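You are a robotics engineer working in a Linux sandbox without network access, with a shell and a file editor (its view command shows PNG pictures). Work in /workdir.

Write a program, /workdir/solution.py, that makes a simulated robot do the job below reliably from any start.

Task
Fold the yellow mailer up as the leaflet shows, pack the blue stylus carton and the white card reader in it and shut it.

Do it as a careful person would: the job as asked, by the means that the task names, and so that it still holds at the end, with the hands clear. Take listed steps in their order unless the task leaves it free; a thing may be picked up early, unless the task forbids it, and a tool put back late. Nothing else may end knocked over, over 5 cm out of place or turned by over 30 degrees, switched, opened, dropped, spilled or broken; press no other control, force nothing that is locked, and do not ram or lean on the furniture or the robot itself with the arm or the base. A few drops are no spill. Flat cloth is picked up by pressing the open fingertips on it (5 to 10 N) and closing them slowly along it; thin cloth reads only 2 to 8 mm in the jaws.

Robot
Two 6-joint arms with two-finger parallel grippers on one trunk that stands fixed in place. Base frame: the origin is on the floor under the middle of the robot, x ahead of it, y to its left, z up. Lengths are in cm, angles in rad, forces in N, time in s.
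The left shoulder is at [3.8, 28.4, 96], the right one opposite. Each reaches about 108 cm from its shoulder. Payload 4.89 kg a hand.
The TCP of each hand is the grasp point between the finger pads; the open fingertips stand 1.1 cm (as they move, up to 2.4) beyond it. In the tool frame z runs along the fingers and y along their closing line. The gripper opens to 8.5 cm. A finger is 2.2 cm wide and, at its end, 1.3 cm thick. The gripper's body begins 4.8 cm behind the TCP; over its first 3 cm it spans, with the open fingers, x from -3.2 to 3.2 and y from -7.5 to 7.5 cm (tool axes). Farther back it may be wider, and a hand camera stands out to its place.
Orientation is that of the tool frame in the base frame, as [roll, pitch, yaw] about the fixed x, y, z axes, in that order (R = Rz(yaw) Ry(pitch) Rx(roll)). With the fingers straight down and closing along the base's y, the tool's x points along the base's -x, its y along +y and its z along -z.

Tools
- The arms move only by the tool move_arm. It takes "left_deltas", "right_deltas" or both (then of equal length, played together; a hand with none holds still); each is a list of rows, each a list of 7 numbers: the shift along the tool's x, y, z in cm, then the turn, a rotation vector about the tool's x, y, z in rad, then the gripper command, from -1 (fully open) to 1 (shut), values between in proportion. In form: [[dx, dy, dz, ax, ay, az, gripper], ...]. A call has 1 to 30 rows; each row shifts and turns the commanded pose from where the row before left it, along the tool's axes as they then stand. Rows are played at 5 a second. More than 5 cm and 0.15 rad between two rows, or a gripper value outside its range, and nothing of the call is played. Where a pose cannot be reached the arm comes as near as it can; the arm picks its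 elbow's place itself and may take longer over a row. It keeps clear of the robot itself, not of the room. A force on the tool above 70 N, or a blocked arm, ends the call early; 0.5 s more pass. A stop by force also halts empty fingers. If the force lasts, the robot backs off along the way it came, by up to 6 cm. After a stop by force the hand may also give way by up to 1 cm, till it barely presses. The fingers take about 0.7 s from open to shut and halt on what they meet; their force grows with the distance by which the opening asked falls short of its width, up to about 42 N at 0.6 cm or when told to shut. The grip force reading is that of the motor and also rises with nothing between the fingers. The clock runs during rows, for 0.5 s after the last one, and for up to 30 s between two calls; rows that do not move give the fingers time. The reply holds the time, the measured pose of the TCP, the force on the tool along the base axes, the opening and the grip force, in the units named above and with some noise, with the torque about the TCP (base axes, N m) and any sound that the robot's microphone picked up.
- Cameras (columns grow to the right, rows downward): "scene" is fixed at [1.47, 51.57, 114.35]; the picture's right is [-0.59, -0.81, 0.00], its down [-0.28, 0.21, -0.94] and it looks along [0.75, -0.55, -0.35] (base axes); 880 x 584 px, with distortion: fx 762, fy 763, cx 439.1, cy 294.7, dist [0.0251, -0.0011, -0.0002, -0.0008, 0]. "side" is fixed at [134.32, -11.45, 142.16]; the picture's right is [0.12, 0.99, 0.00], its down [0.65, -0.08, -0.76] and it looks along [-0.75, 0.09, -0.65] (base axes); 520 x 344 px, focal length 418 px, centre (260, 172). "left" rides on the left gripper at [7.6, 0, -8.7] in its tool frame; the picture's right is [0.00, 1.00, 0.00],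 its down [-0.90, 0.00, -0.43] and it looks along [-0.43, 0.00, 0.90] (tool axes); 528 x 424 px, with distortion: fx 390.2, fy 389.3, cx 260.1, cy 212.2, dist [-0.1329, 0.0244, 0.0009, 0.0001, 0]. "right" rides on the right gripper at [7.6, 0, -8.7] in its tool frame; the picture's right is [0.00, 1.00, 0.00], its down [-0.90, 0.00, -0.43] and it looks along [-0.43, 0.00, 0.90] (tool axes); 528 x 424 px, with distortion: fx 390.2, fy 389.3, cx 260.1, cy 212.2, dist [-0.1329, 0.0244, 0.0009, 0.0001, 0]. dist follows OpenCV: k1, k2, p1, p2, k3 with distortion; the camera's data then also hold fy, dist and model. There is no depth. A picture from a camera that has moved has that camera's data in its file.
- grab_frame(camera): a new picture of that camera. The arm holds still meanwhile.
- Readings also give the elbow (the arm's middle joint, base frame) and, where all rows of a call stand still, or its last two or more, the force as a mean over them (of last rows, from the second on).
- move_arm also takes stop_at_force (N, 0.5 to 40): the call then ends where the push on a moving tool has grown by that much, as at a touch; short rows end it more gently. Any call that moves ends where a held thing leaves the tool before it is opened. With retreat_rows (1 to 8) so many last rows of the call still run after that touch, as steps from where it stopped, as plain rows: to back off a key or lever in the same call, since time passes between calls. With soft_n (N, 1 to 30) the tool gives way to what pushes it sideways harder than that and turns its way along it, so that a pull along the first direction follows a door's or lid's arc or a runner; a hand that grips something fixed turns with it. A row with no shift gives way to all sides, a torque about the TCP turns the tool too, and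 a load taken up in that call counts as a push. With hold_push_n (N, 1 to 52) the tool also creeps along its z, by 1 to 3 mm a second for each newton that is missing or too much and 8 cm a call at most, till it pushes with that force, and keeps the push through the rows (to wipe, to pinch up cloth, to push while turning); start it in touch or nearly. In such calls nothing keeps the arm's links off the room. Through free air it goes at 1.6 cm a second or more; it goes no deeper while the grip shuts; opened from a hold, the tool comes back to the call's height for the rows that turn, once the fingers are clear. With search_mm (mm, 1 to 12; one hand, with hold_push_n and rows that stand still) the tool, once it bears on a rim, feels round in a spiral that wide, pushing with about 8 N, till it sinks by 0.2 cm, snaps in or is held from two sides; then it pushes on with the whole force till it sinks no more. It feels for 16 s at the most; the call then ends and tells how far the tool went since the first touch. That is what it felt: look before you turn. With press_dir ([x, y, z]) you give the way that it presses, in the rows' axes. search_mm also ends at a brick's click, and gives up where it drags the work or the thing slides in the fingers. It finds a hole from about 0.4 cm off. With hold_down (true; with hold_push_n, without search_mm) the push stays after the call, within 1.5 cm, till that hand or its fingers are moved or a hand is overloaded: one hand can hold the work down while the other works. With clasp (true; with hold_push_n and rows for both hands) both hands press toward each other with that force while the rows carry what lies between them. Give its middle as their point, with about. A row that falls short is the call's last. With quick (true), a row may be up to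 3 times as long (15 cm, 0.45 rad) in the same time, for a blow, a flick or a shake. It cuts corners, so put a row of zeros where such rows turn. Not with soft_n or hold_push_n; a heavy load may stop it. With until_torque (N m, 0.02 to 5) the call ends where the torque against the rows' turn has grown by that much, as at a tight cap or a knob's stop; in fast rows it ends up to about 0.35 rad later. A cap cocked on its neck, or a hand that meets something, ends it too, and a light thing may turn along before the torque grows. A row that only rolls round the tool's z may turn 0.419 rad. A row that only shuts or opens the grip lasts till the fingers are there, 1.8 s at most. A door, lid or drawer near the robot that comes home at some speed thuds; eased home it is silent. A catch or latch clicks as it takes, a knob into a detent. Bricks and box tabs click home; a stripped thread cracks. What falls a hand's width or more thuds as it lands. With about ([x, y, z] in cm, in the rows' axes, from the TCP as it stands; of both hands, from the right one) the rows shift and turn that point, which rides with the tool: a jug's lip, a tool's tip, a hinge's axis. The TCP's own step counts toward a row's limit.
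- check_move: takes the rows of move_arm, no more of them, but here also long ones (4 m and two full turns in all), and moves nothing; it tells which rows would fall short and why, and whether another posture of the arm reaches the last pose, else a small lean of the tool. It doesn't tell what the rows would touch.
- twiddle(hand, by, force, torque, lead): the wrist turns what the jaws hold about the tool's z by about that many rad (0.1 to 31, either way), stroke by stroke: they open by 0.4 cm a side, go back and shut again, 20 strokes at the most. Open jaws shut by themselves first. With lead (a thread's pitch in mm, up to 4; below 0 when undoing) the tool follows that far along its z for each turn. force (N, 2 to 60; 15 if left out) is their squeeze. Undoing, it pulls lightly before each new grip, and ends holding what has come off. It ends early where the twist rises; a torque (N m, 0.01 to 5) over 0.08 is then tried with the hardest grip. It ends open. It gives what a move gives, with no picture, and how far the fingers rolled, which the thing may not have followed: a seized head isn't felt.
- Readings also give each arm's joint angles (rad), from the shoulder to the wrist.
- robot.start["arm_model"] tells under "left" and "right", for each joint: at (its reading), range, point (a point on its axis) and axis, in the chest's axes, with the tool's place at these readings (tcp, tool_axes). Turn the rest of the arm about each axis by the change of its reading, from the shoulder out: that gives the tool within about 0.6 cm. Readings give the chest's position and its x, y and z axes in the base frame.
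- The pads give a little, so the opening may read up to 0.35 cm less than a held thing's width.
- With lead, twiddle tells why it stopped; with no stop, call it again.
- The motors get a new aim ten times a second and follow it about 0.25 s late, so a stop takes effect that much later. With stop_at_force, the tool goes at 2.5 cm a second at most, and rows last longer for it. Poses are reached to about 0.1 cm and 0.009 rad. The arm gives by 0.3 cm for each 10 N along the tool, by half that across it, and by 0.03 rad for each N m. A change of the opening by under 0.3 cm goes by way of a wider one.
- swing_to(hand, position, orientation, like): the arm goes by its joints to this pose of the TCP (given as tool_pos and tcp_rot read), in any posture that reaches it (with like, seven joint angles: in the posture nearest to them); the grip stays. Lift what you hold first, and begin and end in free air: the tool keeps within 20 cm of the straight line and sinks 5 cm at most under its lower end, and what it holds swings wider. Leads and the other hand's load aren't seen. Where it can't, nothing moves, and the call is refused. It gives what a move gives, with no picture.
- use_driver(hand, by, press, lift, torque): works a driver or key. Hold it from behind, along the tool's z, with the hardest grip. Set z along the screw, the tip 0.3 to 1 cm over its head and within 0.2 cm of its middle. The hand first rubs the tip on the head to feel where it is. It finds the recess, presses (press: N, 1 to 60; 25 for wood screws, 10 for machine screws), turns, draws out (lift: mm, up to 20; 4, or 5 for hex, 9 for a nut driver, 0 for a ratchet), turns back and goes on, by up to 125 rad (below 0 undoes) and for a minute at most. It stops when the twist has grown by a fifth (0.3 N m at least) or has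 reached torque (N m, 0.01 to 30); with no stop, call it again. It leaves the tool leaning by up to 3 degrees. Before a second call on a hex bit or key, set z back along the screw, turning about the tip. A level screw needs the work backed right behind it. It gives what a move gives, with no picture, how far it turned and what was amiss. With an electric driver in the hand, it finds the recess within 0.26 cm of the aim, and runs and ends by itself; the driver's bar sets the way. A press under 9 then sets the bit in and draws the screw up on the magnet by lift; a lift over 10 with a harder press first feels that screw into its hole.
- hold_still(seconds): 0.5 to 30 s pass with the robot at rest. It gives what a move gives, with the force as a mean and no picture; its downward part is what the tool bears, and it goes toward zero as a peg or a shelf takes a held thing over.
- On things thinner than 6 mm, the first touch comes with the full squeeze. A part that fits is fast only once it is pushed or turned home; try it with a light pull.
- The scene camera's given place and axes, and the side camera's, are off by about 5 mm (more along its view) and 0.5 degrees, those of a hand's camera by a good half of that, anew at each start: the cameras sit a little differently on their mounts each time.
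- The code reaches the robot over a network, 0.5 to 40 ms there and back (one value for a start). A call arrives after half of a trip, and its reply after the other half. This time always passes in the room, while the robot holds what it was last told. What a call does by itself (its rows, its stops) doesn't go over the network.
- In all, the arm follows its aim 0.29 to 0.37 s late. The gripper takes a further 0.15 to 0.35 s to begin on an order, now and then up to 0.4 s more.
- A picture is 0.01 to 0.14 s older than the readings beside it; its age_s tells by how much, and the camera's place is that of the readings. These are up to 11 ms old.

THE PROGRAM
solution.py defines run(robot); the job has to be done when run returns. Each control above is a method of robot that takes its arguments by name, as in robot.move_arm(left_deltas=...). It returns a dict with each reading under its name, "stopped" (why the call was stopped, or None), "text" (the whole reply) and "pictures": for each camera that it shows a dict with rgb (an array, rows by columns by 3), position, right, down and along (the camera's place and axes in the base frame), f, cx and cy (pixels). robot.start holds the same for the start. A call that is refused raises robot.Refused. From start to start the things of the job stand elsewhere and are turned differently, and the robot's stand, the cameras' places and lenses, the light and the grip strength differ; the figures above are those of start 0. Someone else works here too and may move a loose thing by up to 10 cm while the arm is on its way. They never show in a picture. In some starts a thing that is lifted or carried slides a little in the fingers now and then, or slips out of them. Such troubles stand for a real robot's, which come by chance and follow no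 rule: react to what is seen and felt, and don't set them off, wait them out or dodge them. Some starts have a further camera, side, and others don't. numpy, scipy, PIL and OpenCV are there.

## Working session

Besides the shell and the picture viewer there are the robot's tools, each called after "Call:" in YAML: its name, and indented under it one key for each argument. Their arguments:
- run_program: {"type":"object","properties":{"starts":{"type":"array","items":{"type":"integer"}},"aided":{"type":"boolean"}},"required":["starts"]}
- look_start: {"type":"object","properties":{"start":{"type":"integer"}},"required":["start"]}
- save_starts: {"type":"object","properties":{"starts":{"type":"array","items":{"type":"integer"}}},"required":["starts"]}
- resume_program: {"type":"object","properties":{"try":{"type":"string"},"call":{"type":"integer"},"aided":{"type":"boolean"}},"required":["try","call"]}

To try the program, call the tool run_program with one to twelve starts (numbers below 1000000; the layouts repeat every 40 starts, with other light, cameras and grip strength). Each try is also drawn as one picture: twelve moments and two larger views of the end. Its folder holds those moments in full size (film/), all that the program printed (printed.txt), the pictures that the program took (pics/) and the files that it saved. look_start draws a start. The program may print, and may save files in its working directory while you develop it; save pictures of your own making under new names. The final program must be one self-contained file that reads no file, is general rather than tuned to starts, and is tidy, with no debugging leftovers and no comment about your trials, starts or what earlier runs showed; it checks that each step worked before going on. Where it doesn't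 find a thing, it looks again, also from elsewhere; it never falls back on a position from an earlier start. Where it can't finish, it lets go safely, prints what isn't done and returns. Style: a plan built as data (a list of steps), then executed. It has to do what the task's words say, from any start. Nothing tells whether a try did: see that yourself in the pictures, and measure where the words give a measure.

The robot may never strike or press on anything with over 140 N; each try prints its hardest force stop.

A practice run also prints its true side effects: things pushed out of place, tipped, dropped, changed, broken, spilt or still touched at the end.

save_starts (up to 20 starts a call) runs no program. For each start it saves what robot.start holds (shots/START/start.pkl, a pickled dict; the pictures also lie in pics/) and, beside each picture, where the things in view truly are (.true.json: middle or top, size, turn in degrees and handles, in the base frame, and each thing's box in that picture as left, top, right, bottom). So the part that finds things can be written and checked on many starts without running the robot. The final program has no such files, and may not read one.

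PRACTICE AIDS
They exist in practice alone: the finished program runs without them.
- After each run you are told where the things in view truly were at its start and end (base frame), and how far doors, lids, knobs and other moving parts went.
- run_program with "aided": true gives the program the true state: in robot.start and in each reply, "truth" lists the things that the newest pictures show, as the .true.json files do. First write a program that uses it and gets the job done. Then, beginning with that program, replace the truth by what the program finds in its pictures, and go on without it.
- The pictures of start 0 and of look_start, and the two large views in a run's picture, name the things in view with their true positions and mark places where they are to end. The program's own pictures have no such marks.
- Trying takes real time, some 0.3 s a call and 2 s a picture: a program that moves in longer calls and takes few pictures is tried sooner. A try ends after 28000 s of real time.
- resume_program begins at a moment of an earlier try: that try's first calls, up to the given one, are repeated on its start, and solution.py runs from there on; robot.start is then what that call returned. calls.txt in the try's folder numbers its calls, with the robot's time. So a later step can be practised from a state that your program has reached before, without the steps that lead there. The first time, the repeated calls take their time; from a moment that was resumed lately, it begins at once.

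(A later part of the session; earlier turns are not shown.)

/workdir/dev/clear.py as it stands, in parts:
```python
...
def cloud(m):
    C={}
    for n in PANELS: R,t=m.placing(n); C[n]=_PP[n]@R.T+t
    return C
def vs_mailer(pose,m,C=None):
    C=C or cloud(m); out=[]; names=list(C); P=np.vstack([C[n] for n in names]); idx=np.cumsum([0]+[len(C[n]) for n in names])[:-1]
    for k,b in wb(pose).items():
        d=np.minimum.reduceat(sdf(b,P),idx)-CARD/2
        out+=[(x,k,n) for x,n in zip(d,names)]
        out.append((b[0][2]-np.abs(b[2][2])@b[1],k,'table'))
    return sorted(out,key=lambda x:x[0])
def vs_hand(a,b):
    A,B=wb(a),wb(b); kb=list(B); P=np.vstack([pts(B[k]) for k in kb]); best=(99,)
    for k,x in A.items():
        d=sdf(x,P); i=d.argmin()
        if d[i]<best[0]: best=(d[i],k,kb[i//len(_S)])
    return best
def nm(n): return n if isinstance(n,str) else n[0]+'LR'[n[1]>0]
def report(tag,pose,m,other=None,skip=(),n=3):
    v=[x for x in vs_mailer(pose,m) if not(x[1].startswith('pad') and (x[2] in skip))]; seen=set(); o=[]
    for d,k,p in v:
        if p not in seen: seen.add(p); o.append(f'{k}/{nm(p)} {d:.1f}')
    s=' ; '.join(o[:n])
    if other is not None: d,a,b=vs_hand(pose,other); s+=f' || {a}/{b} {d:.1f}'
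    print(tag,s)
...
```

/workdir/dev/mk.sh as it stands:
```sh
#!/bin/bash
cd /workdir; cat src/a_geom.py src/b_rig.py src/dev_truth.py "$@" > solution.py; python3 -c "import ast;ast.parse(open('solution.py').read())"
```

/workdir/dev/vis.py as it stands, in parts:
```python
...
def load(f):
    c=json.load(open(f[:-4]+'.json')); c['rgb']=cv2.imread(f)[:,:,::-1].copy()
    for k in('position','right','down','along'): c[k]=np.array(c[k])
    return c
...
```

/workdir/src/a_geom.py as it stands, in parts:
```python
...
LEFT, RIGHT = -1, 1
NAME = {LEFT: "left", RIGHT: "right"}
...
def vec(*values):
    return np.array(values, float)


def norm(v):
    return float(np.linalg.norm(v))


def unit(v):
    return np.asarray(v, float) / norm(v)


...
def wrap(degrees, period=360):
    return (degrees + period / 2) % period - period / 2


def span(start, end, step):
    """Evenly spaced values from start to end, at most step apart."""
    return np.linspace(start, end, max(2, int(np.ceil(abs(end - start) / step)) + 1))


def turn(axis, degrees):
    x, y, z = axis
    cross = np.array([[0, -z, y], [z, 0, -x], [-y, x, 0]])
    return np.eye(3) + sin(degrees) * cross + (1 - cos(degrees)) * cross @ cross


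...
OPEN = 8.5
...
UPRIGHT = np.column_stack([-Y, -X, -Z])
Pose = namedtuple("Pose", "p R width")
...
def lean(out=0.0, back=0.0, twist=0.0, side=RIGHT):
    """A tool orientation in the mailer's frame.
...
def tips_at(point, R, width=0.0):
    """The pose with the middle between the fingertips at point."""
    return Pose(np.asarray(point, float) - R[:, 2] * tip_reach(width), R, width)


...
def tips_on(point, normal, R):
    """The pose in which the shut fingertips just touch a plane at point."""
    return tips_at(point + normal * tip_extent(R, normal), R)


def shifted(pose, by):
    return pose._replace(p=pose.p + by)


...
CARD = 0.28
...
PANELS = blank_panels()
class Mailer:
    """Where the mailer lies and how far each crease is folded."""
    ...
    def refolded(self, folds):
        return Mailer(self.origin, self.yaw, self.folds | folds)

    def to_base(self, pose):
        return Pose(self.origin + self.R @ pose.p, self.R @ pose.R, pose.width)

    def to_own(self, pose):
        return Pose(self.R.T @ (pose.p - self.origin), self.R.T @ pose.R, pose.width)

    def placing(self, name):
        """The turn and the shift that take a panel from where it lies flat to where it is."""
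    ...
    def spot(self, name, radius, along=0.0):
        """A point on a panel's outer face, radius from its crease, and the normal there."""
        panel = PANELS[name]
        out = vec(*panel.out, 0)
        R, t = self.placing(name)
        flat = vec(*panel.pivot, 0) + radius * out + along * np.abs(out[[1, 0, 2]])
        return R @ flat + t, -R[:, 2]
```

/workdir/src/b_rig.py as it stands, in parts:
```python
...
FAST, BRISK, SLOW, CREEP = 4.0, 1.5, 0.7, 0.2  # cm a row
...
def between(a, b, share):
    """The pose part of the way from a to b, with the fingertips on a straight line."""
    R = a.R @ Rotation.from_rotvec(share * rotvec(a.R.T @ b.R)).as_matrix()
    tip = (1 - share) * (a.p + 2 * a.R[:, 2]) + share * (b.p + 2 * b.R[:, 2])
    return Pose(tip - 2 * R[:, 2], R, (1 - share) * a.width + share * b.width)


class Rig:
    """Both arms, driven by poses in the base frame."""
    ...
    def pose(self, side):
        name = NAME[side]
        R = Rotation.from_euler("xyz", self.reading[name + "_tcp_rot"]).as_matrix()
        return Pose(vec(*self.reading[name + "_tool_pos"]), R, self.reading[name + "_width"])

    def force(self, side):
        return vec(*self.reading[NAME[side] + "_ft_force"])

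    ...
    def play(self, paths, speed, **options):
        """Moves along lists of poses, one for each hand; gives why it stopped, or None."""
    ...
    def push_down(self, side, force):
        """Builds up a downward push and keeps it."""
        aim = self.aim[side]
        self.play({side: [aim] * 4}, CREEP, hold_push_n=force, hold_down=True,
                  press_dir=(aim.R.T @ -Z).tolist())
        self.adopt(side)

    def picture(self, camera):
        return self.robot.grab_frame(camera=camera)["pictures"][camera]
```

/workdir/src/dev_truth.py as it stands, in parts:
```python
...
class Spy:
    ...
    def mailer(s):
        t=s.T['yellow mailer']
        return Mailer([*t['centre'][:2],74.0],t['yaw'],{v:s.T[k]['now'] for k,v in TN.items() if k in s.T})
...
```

View /workdir/pics/leaf.png

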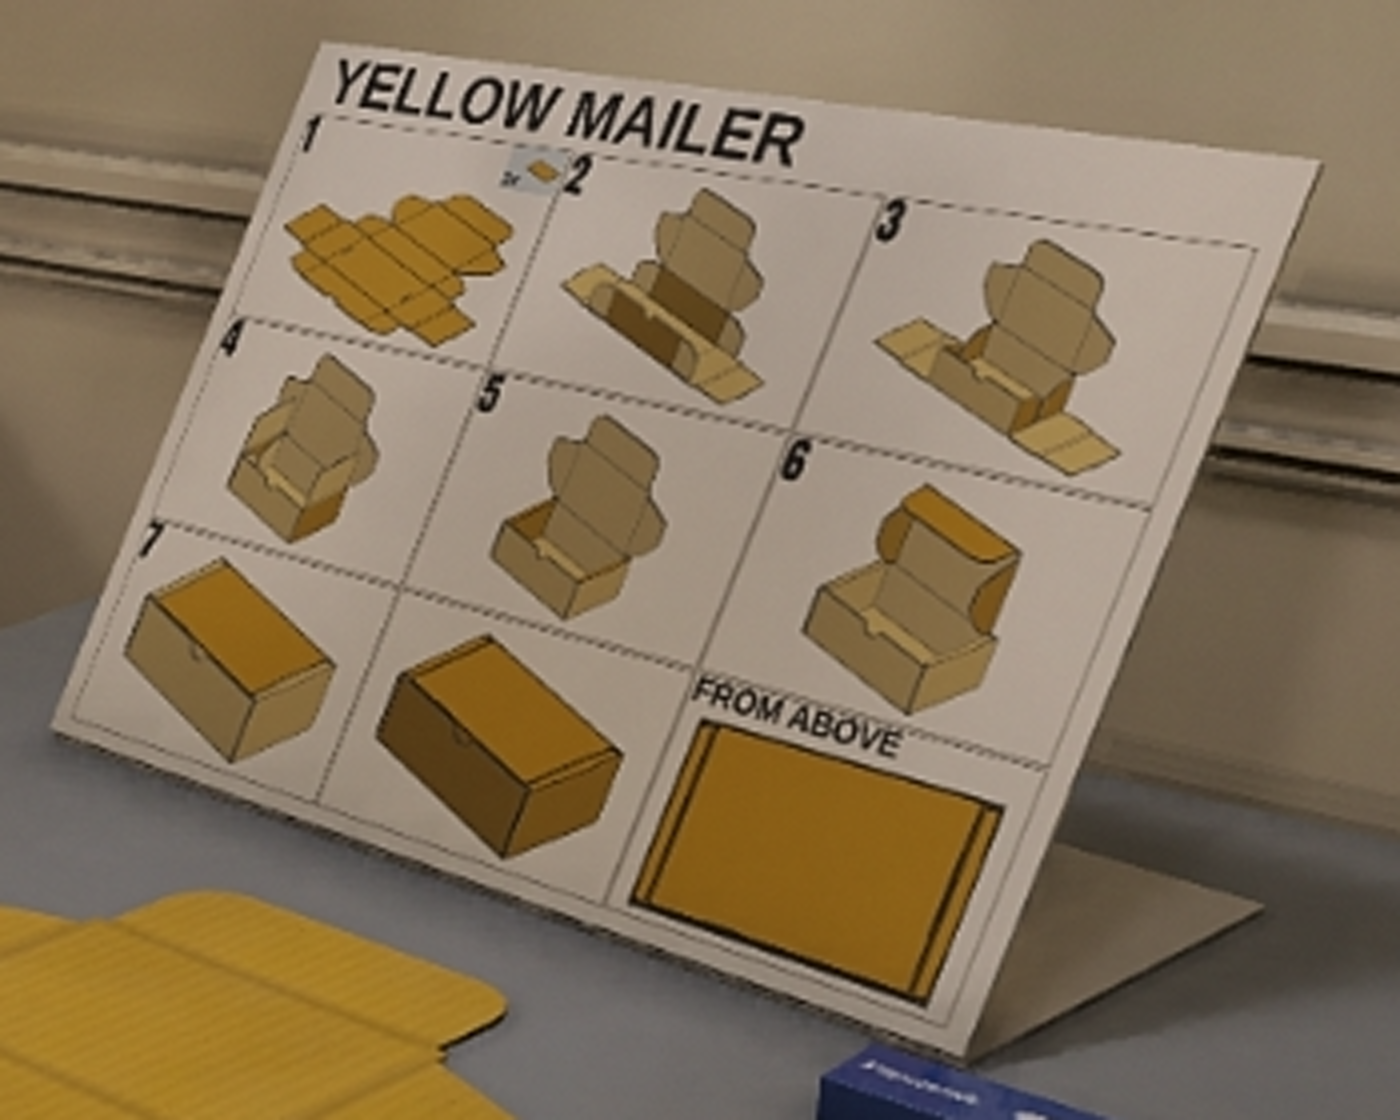

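```bash
cd /workdir && cat runs/010_start5/printed.txt | cut -c1-200; cat runs/010_start5/calls.txt | head -60 | cut -c1-120; python3 - <<'E'
import json
d=json.load(open('shots/0/pics/000_side.true.json'))
for t in d:
    if 'shut_open' in t: print(t['name'],t['shut_open'],t.get('handles'),t['pivot'],t['centre'])
E
```

```text
#5 hold dz=-0.03 Fl=[-2.9   0.25 10.2 ]  @ 63.9 6.0 74.1 -26.0 0
#10 slid   @ 61.5 9.6 74.2 -37.0 0
#13 hold dz=-0.01 Fl=[-3.83 -3.39 28.2 ]  @ 61.5 9.6 74.1 -37.0 0
#16 edge 5.80 Fr=[-0.06 -0.42  0.1 ]  @ 61.5 9.6 74.1 -37.0 0
#17   0 Fr=[  3.27 -11.31  -1.7 ] front=14 @ 61.6 9.7 74.2 -37.0 0
#18   8 Fr=[  0.2  -10.24   5.6 ] front=45 @ 61.7 9.8 74.1 -37.0 0
#19   16 Fr=[-3.2   0.59 19.2 ] front=99 @ 61.7 9.8 74.1 -37.0 0
#20   24 Fr=[-0.33 -5.38  3.2 ] front=137 feL=-4 feR=-4 @ 61.7 9.8 74.1 -37.0 0
#21   32 Fr=[-0.86 -7.16  4.5 ] front=141 feL=-12 feR=-12 @ 61.7 9.8 74.1 -37.0 0
#22 free  front=74 @ 61.7 9.8 74.1 -37.0 0
#27 front  front=74 @ 61.7 9.8 74.2 -37.0 0
#30 hold dz=-0.01 Fr=[-5.71 -4.05 28.4 ] front=74 @ 61.7 9.8 74.2 -37.0 0
#33 edge 21.57 Fl=[ 0.12 -0.66  1.1 ] front=74 @ 61.7 9.8 74.2 -37.0 0
#34   0 Fl=[-1.14  0.02  0.1 ] front=74 @ 61.7 9.8 74.2 -37.0 0
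#35   7 Fl=[-0.86 -0.52  1.5 ] front=74 @ 61.7 9.8 74.2 -37.0 0
#36   14 Fl=[ 0.1 -0.3 -0.8] front=74 @ 61.7 9.8 74.2 -37.0 0
#37   21 Fl=[ 0.64 -0.02  0.  ] front=74 topR=2 @ 61.7 9.8 74.2 -37.0 0
#38   28 Fl=[-0.02 -0.14  0.4 ] front=74 topR=2 @ 61.8 9.8 74.2 -37.0 0
#39   35 Fl=[-0.12 -0.34 -0.4 ] front=74 topR=2 @ 61.8 9.8 74.2 -37.0 0
#40   42 Fl=[0.16 0.62 0.4 ] front=74 topR=2 @ 61.8 9.8 74.2 -37.0 0
#41   49 Fl=[-0.06 -0.92 -0.4 ] front=74 topR=2 @ 61.8 9.8 74.2 -37.0 0
#42   56 Fl=[ 1.   0.5 -0.6] front=74 topR=2 @ 61.8 9.8 74.2 -37.0 0
#43   63 Fl=[-0.82 -0.24  0.3 ] front=74 topR=2 @ 61.8 9.8 74.2 -37.0 0
#44 free  front=74 topR=2 @ 61.8 9.8 74.2 -37.0 0
   ! 47 stopped in row 4 (right hand): the held thing left the tool; the commanded pose is now the measured one
   travel missed [14.91  0.13  3.48] [14.97  0.17  6.51]
#50 back  front=74 @ 61.8 9.8 74.2 -37.0 0
1 0.1 s grab_frame
2 0.2 s grab_frame
3 4.1 s move_arm
4 6.1 s move_arm
5 7.6 s move_arm
6 10.7 s move_arm
7 12.4 s move_arm
8 15.3 s move_arm
9 15.3 s grab_frame
10 15.4 s grab_frame
11 18.7 s move_arm
12 20.4 s move_arm
13 21.9 s move_arm
14 25.9 s move_arm
15 27.4 s move_arm
16 29.2 s move_arm
17 31.5 s move_arm
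18 33.8 s move_arm
19 37.0 s move_arm
20 39.9 s move_arm
21 41.0 s move_arm
22 43.3 s move_arm
23 46.0 s move_arm
24 47.7 s move_arm
25 50.6 s move_arm
26 50.6 s grab_frame
27 50.7 s grab_frame
28 55.2 s move_arm
29 56.9 s move_arm
30 58.4 s move_arm
31 63.4 s move_arm
32 64.9 s move_arm
33 66.5 s move_arm
34 68.6 s move_arm
35 70.7 s move_arm
36 72.8 s move_arm
37 74.9 s move_arm
38 77.2 s move_arm
39 79.2 s move_arm
40 81.7 s move_arm
41 83.8 s move_arm
42 85.9 s move_arm
43 86.8 s move_arm
44 90.7 s move_arm
45 93.0 s move_arm
46 95.3 s move_arm
47 96.6 s move_arm
48 101.8 s move_arm
49 101.8 s grab_frame
50 101.9 s grab_frame
```

```bash
cd /workdir && cat > dev/job1.py <<'E'


READY={side:Pose(vec(side*19,-7,22),UPRIGHT,0.0) for side in NAME}
def ramp(x,xs,ys): return float(np.interp(x,xs,ys))
class Job:
    def __init__(self,robot):
        self.spy=Spy(robot); self.rig=Rig(self.spy); self.look()
    def look(self):
        self.rig.picture('scene'); self.rig.picture('side'); self.mailer=self.spy.mailer()
    def show(self,tag,*sides):
        self.spy.show(tag+' '+' '.join(f'F{NAME[s][0]}={np.round(self.mailer.R.T@self.rig.force(s),0)}' for s in sides))
    def base(self,path): return [self.mailer.to_base(p) for p in path]
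    def own(self,side): return self.mailer.to_own(self.rig.pose(side))
    def aim(self,side): return self.mailer.to_own(self.rig.aim[side])
    def travel(self,side,*path,speed=FAST):
        if not self.rig.travel({side:self.base(path)},speed): print('   travel missed',self.own(side).p,path[-1].p)
    def stroke(self,side,path,speed=SLOW,**kw):
        s=self.rig.play({side:self.base(path)},speed,**kw)
        return s
    def trace(self,side,path,every,speed=SLOW):
        for i in range(0,len(path),every):
            self.stroke(side,path[i:i+every],speed); self.show(f'  {i}',side)
    def rest(self,side):
        p=self.aim(side); self.travel(side,shifted(p,Z*max(0,14-p.p[2])),READY[side])
    def hold(self,side,point,R,width,force=30):
        drop=abs(R[2,0])*1.1+abs(R[2,1])*(width/2+.75)
        P=tips_at(vec(*point,CARD+drop),R,width)
        self.travel(side,shifted(P,14*Z),shifted(P,0.8*Z))
        self.stroke(side,[shifted(P,-.3*Z)],CREEP*2)
        self.rig.push_down(side,force); self.show(f'hold',side)
    def let_go(self,side):
        p=self.own(side)._replace(width=self.rig.aim[side].width)
        self.travel(side,shifted(p,4*Z),speed=BRISK); self.rest(side)
    def slide(self,origin,yaw):
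        for attempt in range(5):
            m=self.mailer; d=wrap(yaw-m.yaw)
            if abs(d)<3 and norm(m.origin-origin)<1: return
            n=int(np.ceil(abs(d)/70+1e-9)); d/=n
            mid=vec(0,6,0); c0=m.origin+m.R@mid; c1=origin+turn(Z,yaw)@mid
            at=lambda f: Mailer(c0+(c1-c0)*f-turn(Z,m.yaw+d*f)@mid,m.yaw+d*f)
            across=at(.5).R.T@-Y
            pairs=[((11.5,0),(-11.5,0)),((11,8),(-11,-2)),((6.5,14),(-7,-7)),((0,16),(0,-7.5)),((-6.5,14),(7,-7)),((-11,8),(11,-2))]
            pairs+=[p[::-1] for p in pairs]
            a,b=max(pairs,key=lambda p:unit(np.subtract(*p))@across[:2])
            R=at(.5).R.T@turn(Z,-90)@UPRIGHT
            P={RIGHT:tips_at(vec(*a,CARD),R),LEFT:tips_at(vec(*b,CARD),R)}
            self.rig.travel({s:[m.to_base(shifted(P[s],h*Z)) for h in(12,1)] for s in P})
            self.rig.play({s:[at(f).to_base(shifted(P[s],-.5*Z)) for f in[0,0,*np.linspace(0,1,12),1]] for s in P},1.2); self.show('sl',LEFT,RIGHT)
            self.rig.travel({s:[at(1).to_base(shifted(P[s],h*Z)) for h in(2,10)] for s in P})
            self.look(); self.show('slid')
    def edge_pose(self,name,length,along,a,R,press,depth):
        """finger's narrow face against the free edge of a flap folded by a"""
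        m=self.mailer.refolded({name:a}); e,n=m.spot(name,length,along); out=unit(e-m.spot(name,0,along)[0])
        face=R[:,0]*-np.sign(R[:,0]@vec(*PANELS[name].out,0))
        return tips_at(e-out*press+R[:,2]*depth-face*1.1,R)
    def front(self):
        self.hold(LEFT,(-1,2.8),lean(0,25,0),OPEN,30); self.mailer=m=self.spy.mailer()
        U=3.2; L=5.7
        E=lambda a,lam,press,d: self.edge_pose('front',L,U,a,lean(0,-lam),press,d)
        self.travel(RIGHT,shifted(E(0,0,-1,0),12*Z),shifted(E(0,0,-1,0),Z)); self.travel(RIGHT,E(0,0,-1,0),speed=SLOW)
        self.stroke(RIGHT,[E(0,0,.8,0)]*3,.3); self.show('press',RIGHT)
        path=[E(a,ramp(a,(5,30,40),(0,28,38)),ramp(a,(30,50),(.8,.1)),ramp(a,(28,50),(0,1.3))) for a in[1.5,3,5,7.5,*span(10,52,3.5)]]
        path+=[tips_on(*m.refolded({'front':a}).spot('front',4.3,U),lean(ramp(a,(90,150),(0,8)),-ramp(a,(60,120),(38,30)))) for a in span(56,152,6)]
        self.trace(RIGHT,path+path[-1:],6)
        self.stroke(RIGHT,[tips_on(*m.refolded({'front':a}).spot('front',4.3,U),lean(8,-30)) for a in span(140,60,10)],BRISK); self.show('free')
        self.rest(RIGHT); self.let_go(LEFT); self.show('front')
    def back(self):
        self.hold(RIGHT,(13.5,0),lean(40,0,90),5.0,35); self.mailer=m=self.spy.mailer()
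        U=3.5; L=20.95
        E=lambda a,lam,press,d: self.edge_pose('back',L,U,a,lean(0,lam),press,d)
        self.travel(LEFT,READY[LEFT]._replace(p=vec(-12,18,22)),shifted(E(0,0,-1,0),12*Z),shifted(E(0,0,-1,0),Z)); self.travel(LEFT,E(0,0,-1,0),speed=SLOW)
        self.stroke(LEFT,[E(0,0,.55,0)]*3,.3); self.show('press',LEFT)
        path=[E(a,ramp(a,(30,60),(0,15)),ramp(a,(50,70),(.55,.1)),ramp(a,(50,75),(0,3))) for a in[.4,.8,1.3,2,3,*span(4,75,2.5)]]
        path+=[tips_on(*m.refolded({'back':a}).spot('back',ramp(a,(78,100,125),(17,11,7)),ramp(a,(90,120),(U,1))),lean(ramp(a,(78,100),(0,10)),ramp(a,(78,90,100,145),(20,20,15,-10)),0,LEFT)) for a in span(78,148,3)]
        self.trace(LEFT,path+path[-1:],7,1.0)
        self.stroke(LEFT,[tips_on(*m.refolded({'back':a}).spot('back',7,1),lean(10,ramp(a,(70,150),(40,-10)),0,LEFT)) for a in span(145,70,5)],BRISK); self.show('free')
        self.travel(LEFT,shifted(self.own(LEFT),vec(-20,0,5))); self.rest(LEFT); self.let_go(RIGHT); self.show('back')
E
cat > dev/r.py <<'E'
def run(robot):
    j=Job(robot); j.slide(vec(60,12,74),-88); 
    j.rig.travel({s:j.base([READY[s]]) for s in NAME}); j.look()
    j.front(); j.back()
E
dev/mk.sh dev/job1.py dev/r.py
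```

```text
(no output)
```

Call:
run_program:
  starts: [5]
  aided: true

```text
start 5: the program ran to its end; ended at 124 s after 62 calls; force stops 0; side effects: none; picture: runs/013_start5/film.png
truly, at the start (base frame, cm): yellow mailer middle [63.9, 6.0, 74.1], turned -26.0 degrees; blue stylus carton middle [102.6, -7.3, 74.8], turned -114.0 degrees; yellow mailer inside top [64.1, 6.3, 74.3], turned -26.0 degrees; white card reader middle [87.1, 9.8, 74.8], turned -92.0 degrees; yellow mailer right front ear middle [70.0, -5.9, 74.1], turned to -0.0 degrees (shut 90.0, open 0.0); yellow mailer front wall middle [60.4, -1.2, 74.1], turned to 0.0 degrees (shut 90.0, open 0.0); yellow mailer right outer wall middle [74.4, 0.8, 74.1], turned to -0.0 degrees (shut 90.0, open 0.0); yellow mailer right wall top middle [77.3, -0.7, 74.1], turned to -0.0 degrees (shut 90.0, open 0.0); yellow mailer right inner wall middle [80.2, -2.0, 74.1], turned to -0.0 degrees (shut 90.0, open 0.0); yellow mailer left lid wing middle [62.1, 24.6, 74.1], turned to 0.0 degrees (shut 90.0, open 0.0); yellow mailer tuck flap middle [74.2, 27.0, 74.1], turned to -0.0 degrees (shut 90.0, open 0.0); yellow mailer left front ear middle [50.8, 3.6, 74.1], turned to -0.0 degrees (shut 90.0, open 0.0); yellow mailer lid middle [70.9, 20.3, 74.1], turned to -0.0 degrees (shut 90.0, open 0.0); magnifying glass middle [66.5, -56.6, 82.9], turned -131.0 degrees; yellow mailer left back ear middle [57.7, 17.8, 74.1], turned to 0.0 degrees (shut 90.0, open 0.0); yellow mailer right back ear middle [77.0, 8.3, 74.1], turned to 0.0 degrees (shut 90.0, open 0.0)
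truly, at the end (base frame, cm): yellow mailer middle [60.7, 11.9, 74.2], turned -86.0 degrees; blue stylus carton middle [102.6, -7.3, 74.8], turned -114.0 degrees; yellow mailer inside top [61.1, 11.9, 74.3], turned -86.0 degrees; white card reader middle [88.9, 4.5, 74.8], turned -58.0 degrees; yellow mailer right front ear middle [55.5, 0.7, 76.8], turned to -0.7 degrees (shut 90.0, open 0.0); yellow mailer left front ear middle [53.8, 22.1, 76.8], turned to -0.7 degrees (shut 90.0, open 0.0); yellow mailer right inner wall middle [62.0, -6.2, 74.2], turned to -0.0 degrees (shut 90.0, open 0.0); yellow mailer left inner wall middle [59.3, 30.0, 74.2], turned to -0.1 degrees (shut 90.0, open 0.0); yellow mailer right wall top middle [61.8, -3.1, 74.2], turned to 1.3 degrees (shut 90.0, open 0.0); yellow mailer left wall top middle [59.5, 26.8, 74.2], turned to 0.5 degrees (shut 90.0, open 0.0); yellow mailer right outer wall middle [61.6, 0.2, 74.2], turned to -0.1 degrees (shut 90.0, open 0.0); yellow mailer left outer wall middle [59.8, 23.6, 74.2], turned to 0.0 degrees (shut 90.0, open 0.0); yellow mailer front wall middle [54.6, 11.4, 76.9], turned to 71.9 degrees (shut 90.0, open 0.0); yellow mailer left back ear middle [67.8, 23.2, 74.2], turned to 0.1 degrees (shut 90.0, open 0.0); yellow mailer right back ear middle [69.4, 1.8, 74.2], turned to 0.2 degrees (shut 90.0, open 0.0); yellow mailer back wall middle [68.7, 12.5, 74.2], turned to -0.2 degrees (shut 90.0, open 0.0)
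truly, parts that move: yellow mailer right front ear turns from 90 (shut) to 0 (open) degrees: -0 at the start, -13.2 to 0.1 on the way, -0.7 at the end; yellow mailer front wall turns from 90 (shut) to 0 (open) degrees: 0 at the start, 0 to 141.6 on the way, 71.9 at the end; yellow mailer right outer wall turns from 90 (shut) to 0 (open) degrees: -0 at the start, -0.5 to 0.4 on the way, -0.1 at the end; yellow mailer right wall top turns from 90 (shut) to 0 (open) degrees: -0 at the start, -0 to 2.5 on the way, 1.3 at the end; yellow mailer right inner wall turns from 90 (shut) to 0 (open) degrees: -0 at the start, -0 to -0 on the way, -0 at the end; yellow mailer left lid wing turns from 90 (shut) to 0 (open) degrees: 0 at the start, 0 to 1.4 on the way, 1.4 at the end; yellow mailer tuck flap turns from 90 (shut) to 0 (open) degrees: -0 at the start, -0 to 6.7 on the way, 0.1 at the end; yellow mailer left front ear turns from 90 (shut) to 0 (open) degrees: -0 at the start, -13.2 to 0.1 on the way, -0.7 at the end
#4 sl Fl=[-4. -3. 14.] Fr=[ 5. -1.  9.]  @ 61.9 10.1 74.2 -72.0 0
#7 slid   @ 61.9 10.1 74.2 -72.0 0
#9 sl Fl=[ 0. -5. 10.] Fr=[ 4.  5. 13.]  @ 60.9 11.3 74.1 -83.0 0
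#12 slid   @ 60.8 11.4 74.2 -83.0 0
#14 sl Fl=[ 6. -3. 18.] Fr=[3. 3. 9.]  @ 60.4 11.7 74.1 -85.0 0
#17 slid   @ 60.3 11.7 74.2 -85.0 0
#19 sl Fl=[ 3. -2.  7.] Fr=[ 1.  6. 13.]  @ 60.2 11.8 74.1 -87.0 0
#22 slid   @ 60.1 11.8 74.2 -87.0 0
#28 hold Fl=[ 1. -7. 30.]  @ 60.1 11.8 74.1 -87.0 0
#31 press Fr=[  3. -14.   3.]  @ 60.5 11.9 74.1 -86.0 0
#32   0 Fr=[  4. -11.  -1.] front=9 @ 60.6 11.9 74.1 -86.0 0
#33   6 Fr=[  4. -16.   2.] front=26 @ 60.7 11.9 74.1 -86.0 0
#34   12 Fr=[  6. -20.  15.] front=48 @ 60.8 11.9 74.1 -86.0 0
#35   18 Fr=[ 3. -5. 14.] front=82 @ 60.8 11.9 74.1 -86.0 0
#36   24 Fr=[-0. -2.  0.] front=121 @ 60.8 11.9 74.1 -86.0 0
#37   30 Fr=[-3. -5.  9.] front=142 feL=-13 feR=-13 @ 60.8 11.9 74.1 -86.0 0
#38 free  front=72 @ 60.8 11.9 74.1 -86.0 0
#41 front  front=72 @ 60.7 11.9 74.2 -86.0 0
#44 hold Fr=[-0. -3. 34.] front=72 @ 60.7 11.9 74.2 -86.0 0
#47 press Fl=[-2. 11.  0.] front=72 topR=2 @ 60.6 11.9 74.2 -85.0 0
#48   0 Fl=[-4.  9.  0.] front=72 back=3 lid=5 topR=2 @ 60.6 11.9 74.2 -85.0 0
#49   7 Fl=[-2.  7.  2.] front=72 back=10 lid=16 tuck=7 topR=2 @ 60.6 11.9 74.3 -85.0 1
#50   14 Fl=[-0. -0.  0.] front=72 lid=2 topR=2 @ 60.6 11.9 74.2 -86.0 0
#51   21 Fl=[-0. -0.  0.] front=72 lid=2 topR=2 @ 60.6 11.9 74.2 -86.0 0
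#52   28 Fl=[-0.  1. -0.] front=72 lid=2 topR=2 @ 60.6 11.9 74.2 -86.0 0
#53   35 Fl=[ 0. -1.  1.] front=72 lid=2 topR=2 @ 60.6 11.9 74.2 -86.0 0
#54   42 Fl=[-0.  1. -0.] front=72 lid=2 topR=2 @ 60.6 11.9 74.2 -86.0 0
#55   49 Fl=[ 0.  0. -0.] front=72 lid=2 topR=2 @ 60.6 11.9 74.2 -86.0 0
#56   56 Fl=[-1.  1. -1.] front=72 lid=2? topR=2 @ 60.6 11.9 74.2 -86.0 0
#57 free  front=72 lid=2 topR=2 @ 60.7 11.9 74.2 -86.0 0
   ! 60 stopped in row 4 (right hand): the held thing left the tool; the commanded pose is now the measured one
#62 back  front=72 lid=2? @ 60.7 11.9 74.2 -86.0 0
```

```bash
cd /workdir && python3 - <<'E'
s=open('dev/job1.py').read()
s=s[:s.index("    def edge_pose")]
s+='''    def edge(self,folds,name,along):
        """free edge of a panel (outer face), the way out along it, and its outer normal"""
        m=self.mailer.refolded(folds); e,n=m.spot(name,PANELS[name].length,along)
        return e,unit(e-m.spot(name,0,along)[0]),n
    def on_edge(self,folds,name,along,R,press,depth):
        e,out,n=self.edge(folds,name,along)
        face=R[:,0]*-np.sign(R[:,0]@vec(*PANELS[name].out,0))
        return tips_at(e-out*press+R[:,2]*depth-face*1.1,R)
    def pry(self,side,name,along,R,folds,top=70):
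        E=lambda a,press: self.on_edge(folds(a),name,along,R,press,0)
        self.travel(side,shifted(E(0,-1),12*Z),shifted(E(0,-1),Z)); self.travel(side,E(0,-1),speed=SLOW)
        self.stroke(side,[E(0,.75)]*3,.3); self.show('press',side)
        self.trace(side,[E(a,.75) for a in[1.5,3,5,7.5,*span(10,top,4)]]+[E(top,.75)],10)
        self.stroke(side,[E(top,-.8),E(top,-3)],SLOW); self.show('pried',side); self.mailer=self.spy.mailer()
    def front(self):
        self.hold(LEFT,(-1,2.8),lean(0,25,0),OPEN,30); self.mailer=m=self.spy.mailer()
        U=3.2
        self.pry(RIGHT,'front',U,lean(),lambda a:{'front':a}); m=self.mailer; a0=m.folds['front']
        R=lean(0,-30); E=lambda a,press: self.on_edge({'front':a},'front',U,R,press,1.4)
        away=shifted(E(a0,0),-1.5*Y)
        self.travel(RIGHT,shifted(away,6*Z),away,speed=BRISK)
        path=[E(a,ramp(a,(45,60),(.25,0))) for a in span(a0,58,4)]
        path+=[tips_on(*m.refolded({'front':a}).spot('front',4.3,U),lean(ramp(a,(90,150),(0,8)),-30)) for a in span(62,154,6)]
        self.trace(RIGHT,path+path[-1:],8)
        self.stroke(RIGHT,[tips_on(*m.refolded({'front':a}).spot('front',4.3,U),lean(8,-30)) for a in span(140,60,10)],BRISK); self.show('free')
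        self.rest(RIGHT); self.let_go(LEFT); self.show('front')
    def pinch_pose(self,folds,name,radius,along,R,width=0.0):
        """R as for the panel standing upright"""
        m=self.mailer.refolded(folds); p,n=m.spot(name,radius,along); out=PANELS[name].out
        return tips_at(p-n*CARD/2,m.placing(name)[0]@turn((out[1],-out[0],0),-90)@R,width)
    def back(self):
        self.hold(RIGHT,(13.5,0),lean(40,0,90),5.0,35); self.mailer=m=self.spy.mailer()
        U=2.0
        self.travel(LEFT,READY[LEFT]._replace(p=vec(-12,18,22)))
        self.pry(LEFT,'tuck',3.5,lean(),lambda a:{'tuck':a}); m=self.mailer; a0=m.folds['tuck']
        R=lean(0,0,90,LEFT); W=5.5; D=2.3
        def E(a,press,w=W):
            e,out,n=self.edge({'tuck':a},'tuck',U); return tips_at(e-out*press-D*Z-Y*w/2,R,w)
        away=shifted(E(a0,0),.8*Y)
        self.travel(LEFT,shifted(away,8*Z),away,speed=BRISK)
        self.trace(LEFT,[E(a,ramp(a,(60,85),(.25,0))) for a in span(a0,86,4)],8)
        G=lambda a: self.pinch_pose({'back':a,'lid':0,'tuck':max(8,86-a)},'tuck',5.18-D+.1,U,R)
        self.stroke(LEFT,[between(E(86,0),G(0),f) for f in(.3,.6,.8,1,1,1,1)]); self.show(f'pinched {self.rig.pose(LEFT).width}',LEFT)
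        self.trace(LEFT,[G(a) for a in span(0,152,4)]+[G(152)],10,BRISK)
        self.stroke(LEFT,[G(a) for a in span(152,78,5)],2.0); self.show('ret',LEFT)
        self.stroke(LEFT,[G(78)._replace(width=5)]*5); self.show('open',LEFT)
        self.travel(LEFT,shifted(self.aim(LEFT),6*Z)); self.travel(LEFT,shifted(self.aim(LEFT),-22*X)); self.rest(LEFT); self.let_go(RIGHT); self.look(); self.show('back')
'''
open('dev/job1.py','w').write(s)
E
cat > dev/r.py <<'E'
def run(robot):
    j=Job(robot)
    j.front(); j.back()
E
dev/mk.sh dev/job1.py dev/r.py
```

```text
(no output)
```

Call:
resume_program:
  try: "runs/013_start5"
  call: 25
  aided: true

```text
start 5: the program ran to its end; ended at 151 s after 50 calls; force stops 0; side effects: none; picture: runs/014_start5/film.png
truly, at the start (base frame, cm): yellow mailer middle [63.9, 6.0, 74.1], turned -26.0 degrees; blue stylus carton middle [102.6, -7.3, 74.8], turned -114.0 degrees; yellow mailer inside top [64.1, 6.3, 74.3], turned -26.0 degrees; white card reader middle [87.1, 9.8, 74.8], turned -92.0 degrees; yellow mailer right front ear middle [70.0, -5.9, 74.1], turned to -0.0 degrees (shut 90.0, open 0.0); yellow mailer front wall middle [60.4, -1.2, 74.1], turned to 0.0 degrees (shut 90.0, open 0.0); yellow mailer right outer wall middle [74.4, 0.8, 74.1], turned to -0.0 degrees (shut 90.0, open 0.0); yellow mailer right wall top middle [77.3, -0.7, 74.1], turned to -0.0 degrees (shut 90.0, open 0.0); yellow mailer right inner wall middle [80.2, -2.0, 74.1], turned to -0.0 degrees (shut 90.0, open 0.0); yellow mailer left lid wing middle [62.1, 24.6, 74.1], turned to 0.0 degrees (shut 90.0, open 0.0); yellow mailer tuck flap middle [74.2, 27.0, 74.1], turned to -0.0 degrees (shut 90.0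, open 0.0); yellow mailer left front ear middle [50.8, 3.6, 74.1], turned to -0.0 degrees (shut 90.0, open 0.0); yellow mailer lid middle [70.9, 20.3, 74.1], turned to -0.0 degrees (shut 90.0, open 0.0); magnifying glass middle [66.5, -56.6, 82.9], turned -131.0 degrees; yellow mailer left back ear middle [57.7, 17.8, 74.1], turned to 0.0 degrees (shut 90.0, open 0.0); yellow mailer right back ear middle [77.0, 8.3, 74.1], turned to 0.0 degrees (shut 90.0, open 0.0)
truly, at the end (base frame, cm): yellow mailer middle [60.1, 11.9, 74.2], turned -85.0 degrees; blue stylus carton middle [102.6, -7.3, 74.8], turned -114.0 degrees; yellow mailer inside top [60.5, 11.9, 74.3], turned -85.0 degrees; white card reader middle [89.0, 4.3, 74.8], turned -57.0 degrees; yellow mailer left front ear middle [53.1, 22.0, 76.7], turned to -9.1 degrees (shut 90.0, open 0.0); yellow mailer right front ear middle [54.9, 0.7, 76.8], turned to -9.1 degrees (shut 90.0, open 0.0); yellow mailer left lid wing middle [67.7, 22.4, 84.4], turned to 0.2 degrees (shut 90.0, open 0.0); yellow mailer right lid wing middle [69.4, 2.8, 84.4], turned to 0.1 degrees (shut 90.0, open 0.0); yellow mailer left inner wall middle [58.6, 29.9, 74.3], turned to 0.3 degrees (shut 90.0, open 0.0); yellow mailer right inner wall middle [61.7, -6.2, 74.2], turned to -0.0 degrees (shut 90.0, open 0.0); yellow mailer left wall top middle [58.8, 26.8, 74.2], turned to 0.6 degrees (shut 90.0, open 0.0); yellow mailer right wall top middle [61.4, -3.0, 74.2], turned to 1.3 degrees (shut 90.0, open 0.0); yellow mailer left outer wall middle [59.1, 23.6, 74.2], turned to 0.5 degrees (shut 90.0, open 0.0); yellow mailer right outer wall middle [61.1, 0.2, 74.2], turned to -0.0 degrees (shut 90.0, open 0.0); yellow mailer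 left back ear middle [65.3, 23.1, 76.7], turned to -1.4 degrees (shut 90.0, open 0.0); yellow mailer right back ear middle [67.2, 1.7, 76.7], turned to -1.4 degrees (shut 90.0, open 0.0)
truly, parts that move: yellow mailer right front ear turns from 90 (shut) to 0 (open) degrees: -0 at the start, -26.1 to 0.1 on the way, -9.1 at the end; yellow mailer front wall turns from 90 (shut) to 0 (open) degrees: 0 at the start, 0 to 146.3 on the way, 76.5 at the end; yellow mailer right outer wall turns from 90 (shut) to 0 (open) degrees: -0 at the start, -4.1 to 0.4 on the way, -0 at the end; yellow mailer right wall top turns from 90 (shut) to 0 (open) degrees: -0 at the start, -0 to 5.3 on the way, 1.3 at the end; yellow mailer right inner wall turns from 90 (shut) to 0 (open) degrees: -0 at the start, -0 to -0 on the way, -0 at the end; yellow mailer left lid wing turns from 90 (shut) to 0 (open) degrees: 0 at the start, 0 to 0.2 on the way, 0.2 at the end; yellow mailer tuck flap turns from 90 (shut) to 0 (open) degrees: -0 at the start, -0 to 84 on the way, 19.4 at the end; yellow mailer left front ear turns from 90 (shut) to 0 (open) degrees: -0 at the start, -26.1 to 0.1 on the way, -9.1 at the end
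4.1 -87.0 0
#8 press Fr=[  4. -15.   3.]  @ 60.6 11.8 74.1 -87.0 0
#9   0 Fr=[  0. -11.  -0.] front=24 @ 60.6 11.8 74.1 -87.0 0
#10   10 Fr=[ 2. -9. 11.] front=63 @ 60.7 11.8 74.1 -87.0 0
#11   20 Fr=[  2. -10.  12.] front=63 @ 60.7 11.8 74.1 -87.0 0
#12 pried Fr=[-0.  0. -0.] front=30 @ 60.7 11.8 74.1 -87.0 0
#14   0 Fr=[-1. -2. -2.] front=58 @ 60.7 11.8 74.2 -87.0 0
#15   8 Fr=[ 0. -3. -1.] front=102 @ 60.7 11.8 74.1 -87.0 0
#16   16 Fr=[-1. -9.  6.] front=142 feL=-15 feR=-15 @ 60.7 11.8 74.1 -87.0 0
#17   24 Fr=[  1. -10.   7.] front=146 feL=-26 feR=-26 @ 60.7 11.8 74.1 -87.0 0
#18 free  front=77 feL=-9 feR=-9 @ 60.7 11.8 74.1 -87.0 0
#21 front  front=77 feL=-9 feR=-9 @ 60.6 11.8 74.2 -87.0 0
#24 hold Fr=[ 3. -6. 34.] front=77 feL=-9 feR=-9 @ 60.6 11.8 74.2 -87.0 0
#28 press Fl=[-2. 15.  2.] front=77 feL=-9? feR=-9 topR=2 @ 60.5 11.8 74.2 -86.0 0
#29   0 Fl=[-7. 23.  3.] front=77 lid=6 tuck=8 feL=-9? feR=-9 topR=2 @ 60.3 11.8 74.2 -86.0 0
#30   10 Fl=[-4. 10. 10.] front=77 tuck=62 feL=-9? feR=-9 topR=2 @ 60.3 11.8 74.2 -86.0 0
#31   20 Fl=[-5.  9. 10.] front=77 tuck=62 feL=-9? feR=-9 topR=2 @ 60.3 11.8 74.2 -86.0 0
#32 pried Fl=[ 0. -0.  0.] front=77 tuck=30 feL=-9? feR=-9 topR=2 @ 60.3 11.8 74.2 -86.0 0
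#34   0 Fl=[1. 7. 3.] front=77 tuck=54 feL=-9? feR=-9 topR=2 @ 60.3 11.8 74.2 -86.0 0
#35   8 Fl=[-1.  3.  1.] front=77 tuck=83 feL=-9? feR=-9 topR=2 @ 60.3 11.8 74.2 -86.0 0
#36 pinched 0.25 Fl=[ 1. -2.  0.] front=77 lid=2 tuck=84 feL=-9? feR=-9 topR=2 @ 60.3 11.8 74.2 -86.0 0
#37   0 Fl=[ 1. -2. -3.] front=76 back=30 lid=10 tuck=46 feL=-9? feR=-9 topR=3 @ 60.3 11.8 74.2 -86.0 0
#38   10 Fl=[ 2.  1. -4.] front=76 back=71 lid=7 tuck=8 feL=-9? feR=-9 outerR=-4 topR=5 @ 60.3 11.8 74.5 -86.0 0
#39   20 Fl=[ 1.  4. -4.] front=76 back=114 lid=6 tuck=5 feL=-9 feR=-9 outerR=-4 topR=5 @ 60.3 11.8 74.5 -86.0 0
   ! 40 left hand out of reach, approached as far as the arm can: row 9 (row 9: the arm would meet the robot's body; short by 1.2 cm and 0.052 rad)
#40   30 Fl=[ 5. 11. -2.] front=76 back=137 lid=20 feL=-9 feR=-9 beR=-5 outerR=-4 topR=5 @ 60.0 11.9 74.3 -85.0 1
#41 ret Fl=[ 2. -0. -2.] front=76 back=71 lid=5 tuck=7 feL=-9? feR=-9 topR=3 @ 60.1 11.9 74.2 -85.0 0
#42 open Fl=[ 1. -1.  0.] front=76 back=70 lid=5 tuck=19 feL=-9? feR=-9 topR=3 @ 60.1 11.9 74.2 -85.0 0
   ! 46 stopped in row 4 (right hand): the held thing left the tool; the commanded pose is now the measured one
#50 back  front=76? back=70? lid=5? tuck=19? feL=-9 feR=-9 @ 60.1 11.9 74.2 -85.0 0
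```

```bash
cd /workdir/dev
cat > d2.py <<'E'
from clear import *
m=Mailer((0,0,0),0,{'front':74,'back':71,'lid':5,'tuck':19})
H=tips_at((-8.5,-.8,CARD),lean(0,-4),OPEN)
report('H',H,m,skip=['base',('outer',-1),'table'],n=5)
def clr(P,k,C,ear):
    v=[x for x in vs_mailer(P,k,C) if not(x[1].startswith('pad') and x[2]==ear)]
    e=min(x[0] for x in vs_mailer(P,k,C) if x[2]==ear)
    return min(v[0][0],vs_hand(P,H)[0]),e,v[0]
ear=('back ear',1)
for a in(-15,20,50,80,110,140,155):
    k=m.refolded({ear:a,('front ear',1):75}); C=cloud(k); res=[]
    for tw in(0,45,90):
      for o in(15,30,45):
        for b in(-30,-15,0,15,30):
            P=tips_on(*k.spot(ear,3.4,2.4),lean(o,b,tw))
            c,e,w=clr(P,k,C,ear)
            if e>-.15: res.append((round(c,1),(o,b,tw),w[1],nm(w[2])))
    print(a,sorted(res,key=lambda x:-x[0])[:7])
E
time python3 d2.py
```

```text
H pad_b+/topL 0.8 ; pad_b+/innerL 1.3 ; link-/front 2.9 ; link+/front earL 2.9 ; link+/outerL 3.4
-15 [(np.float64(0.9), (15, 30, 0), 'pad-', 'table'), (np.float64(0.8), (30, 30, 0), 'pad-', 'table'), (np.float64(0.7), (30, 30, 90), 'pad-', 'table'), (np.float64(0.6), (45, 30, 90), 'pad-', 'table'), (np.float64(-0.1), (15, 15, 0), 'body0', 'wingR'), (np.float64(-0.1), (30, 15, 0), 'palm', 'wingR'), (np.float64(-0.5), (15, 30, 90), 'palm', 'wingR')]
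20 [(np.float64(1.4), (45, 15, 90), 'pad-', 'table'), (np.float64(1.3), (45, -15, 45), 'pad-', 'table'), (np.float64(1.3), (45, 0, 45), 'pad-', 'table'), (np.float64(1.3), (45, 0, 90), 'pad+', 'outerR'), (np.float64(1.3), (45, 30, 90), 'pad-', 'table'), (np.float64(1.1), (30, 30, 90), 'box', 'wingR'), (np.float64(0.9), (30, 15, 45), 'palm0', 'wingR')]
50 [(np.float64(1.9), (45, 0, 90), 'pad+', 'outerR'), (np.float64(1.8), (45, 0, 45), 'pad-', 'outerR'), (np.float64(1.8), (45, 15, 90), 'pad-', 'outerR'), (np.float64(1.7), (30, -15, 0), 'link+', 'back earR'), (np.float64(1.7), (30, 0, 0), 'knuckle+', 'wingR'), (np.float64(1.7), (45, 0, 0), 'outer-', 'innerR'), (np.float64(1.7), (30, -15, 45), 'link+', 'back earR')]
80 [(np.float64(2.3), (30, -15, 0), 'link+', 'back earR'), (np.float64(2.2), (30, -15, 45), 'knuckle+', 'front earR'), (np.float64(2.2), (45, -15, 45), 'pad-', 'outerR'), (np.float64(2.2), (45, 0, 45), 'pad-', 'outerR'), (np.float64(2.1), (45, 0, 0), 'outer-', 'innerR'), (np.float64(1.9), (15, -15, 0), 'link+', 'back earR'), (np.float64(1.9), (15, -15, 45), 'knuckle+', 'front earR')]
110 [(np.float64(1.9), (15, -15, 0), 'link-', 'front earR'), (np.float64(1.9), (30, -15, 0), 'link-', 'front earR'), (np.float64(1.7), (45, -15, 0), 'outer-', 'innerR'), (np.float64(1.6), (45, 0, 0), 'box', 'wingR'), (np.float64(1.5), (15, -15, 45), 'link+', 'front earR'), (np.float64(1.4), (30, -15, 45), 'link+', 'front earR'), (np.float64(1.3), (30, 0, 45), 'box', 'wingR')]
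140 [(np.float64(2.0), (15, -15, 0), 'pad-', 'back'), (np.float64(1.8), (30, -15, 0), 'pad-', 'back'), (np.float64(1.6), (45, -15, 45), 'link+', 'front earR'), (np.float64(1.5), (45, -15, 0), 'outer-', 'innerR'), (np.float64(1.3), (15, -30, 0), 'link-', 'front earR'), (np.float64(1.1), (30, -30, 0), 'link-', 'front earR'), (np.float64(1.1), (15, -30, 45), 'outer+', 'front')]
155 [(np.float64(1.4), (15, -15, 0), 'pad-', 'back'), (np.float64(1.3), (15, -30, 45), 'outer-', 'wingR'), (np.float64(1.3), (30, -30, 45), 'outer-', 'wingR'), (np.float64(1.2), (15, -30, 0), 'pad-', 'back'), (np.float64(1.2), (30, -15, 0), 'pad-', 'back'), (np.float64(1.1), (30, -30, 0), 'pad-', 'back'), (np.float64(1.1), (45, -15, 45), 'pad_b-', 'back')]
real	0m24.403s
user	0m24.030s
sys	0m0.183s
```

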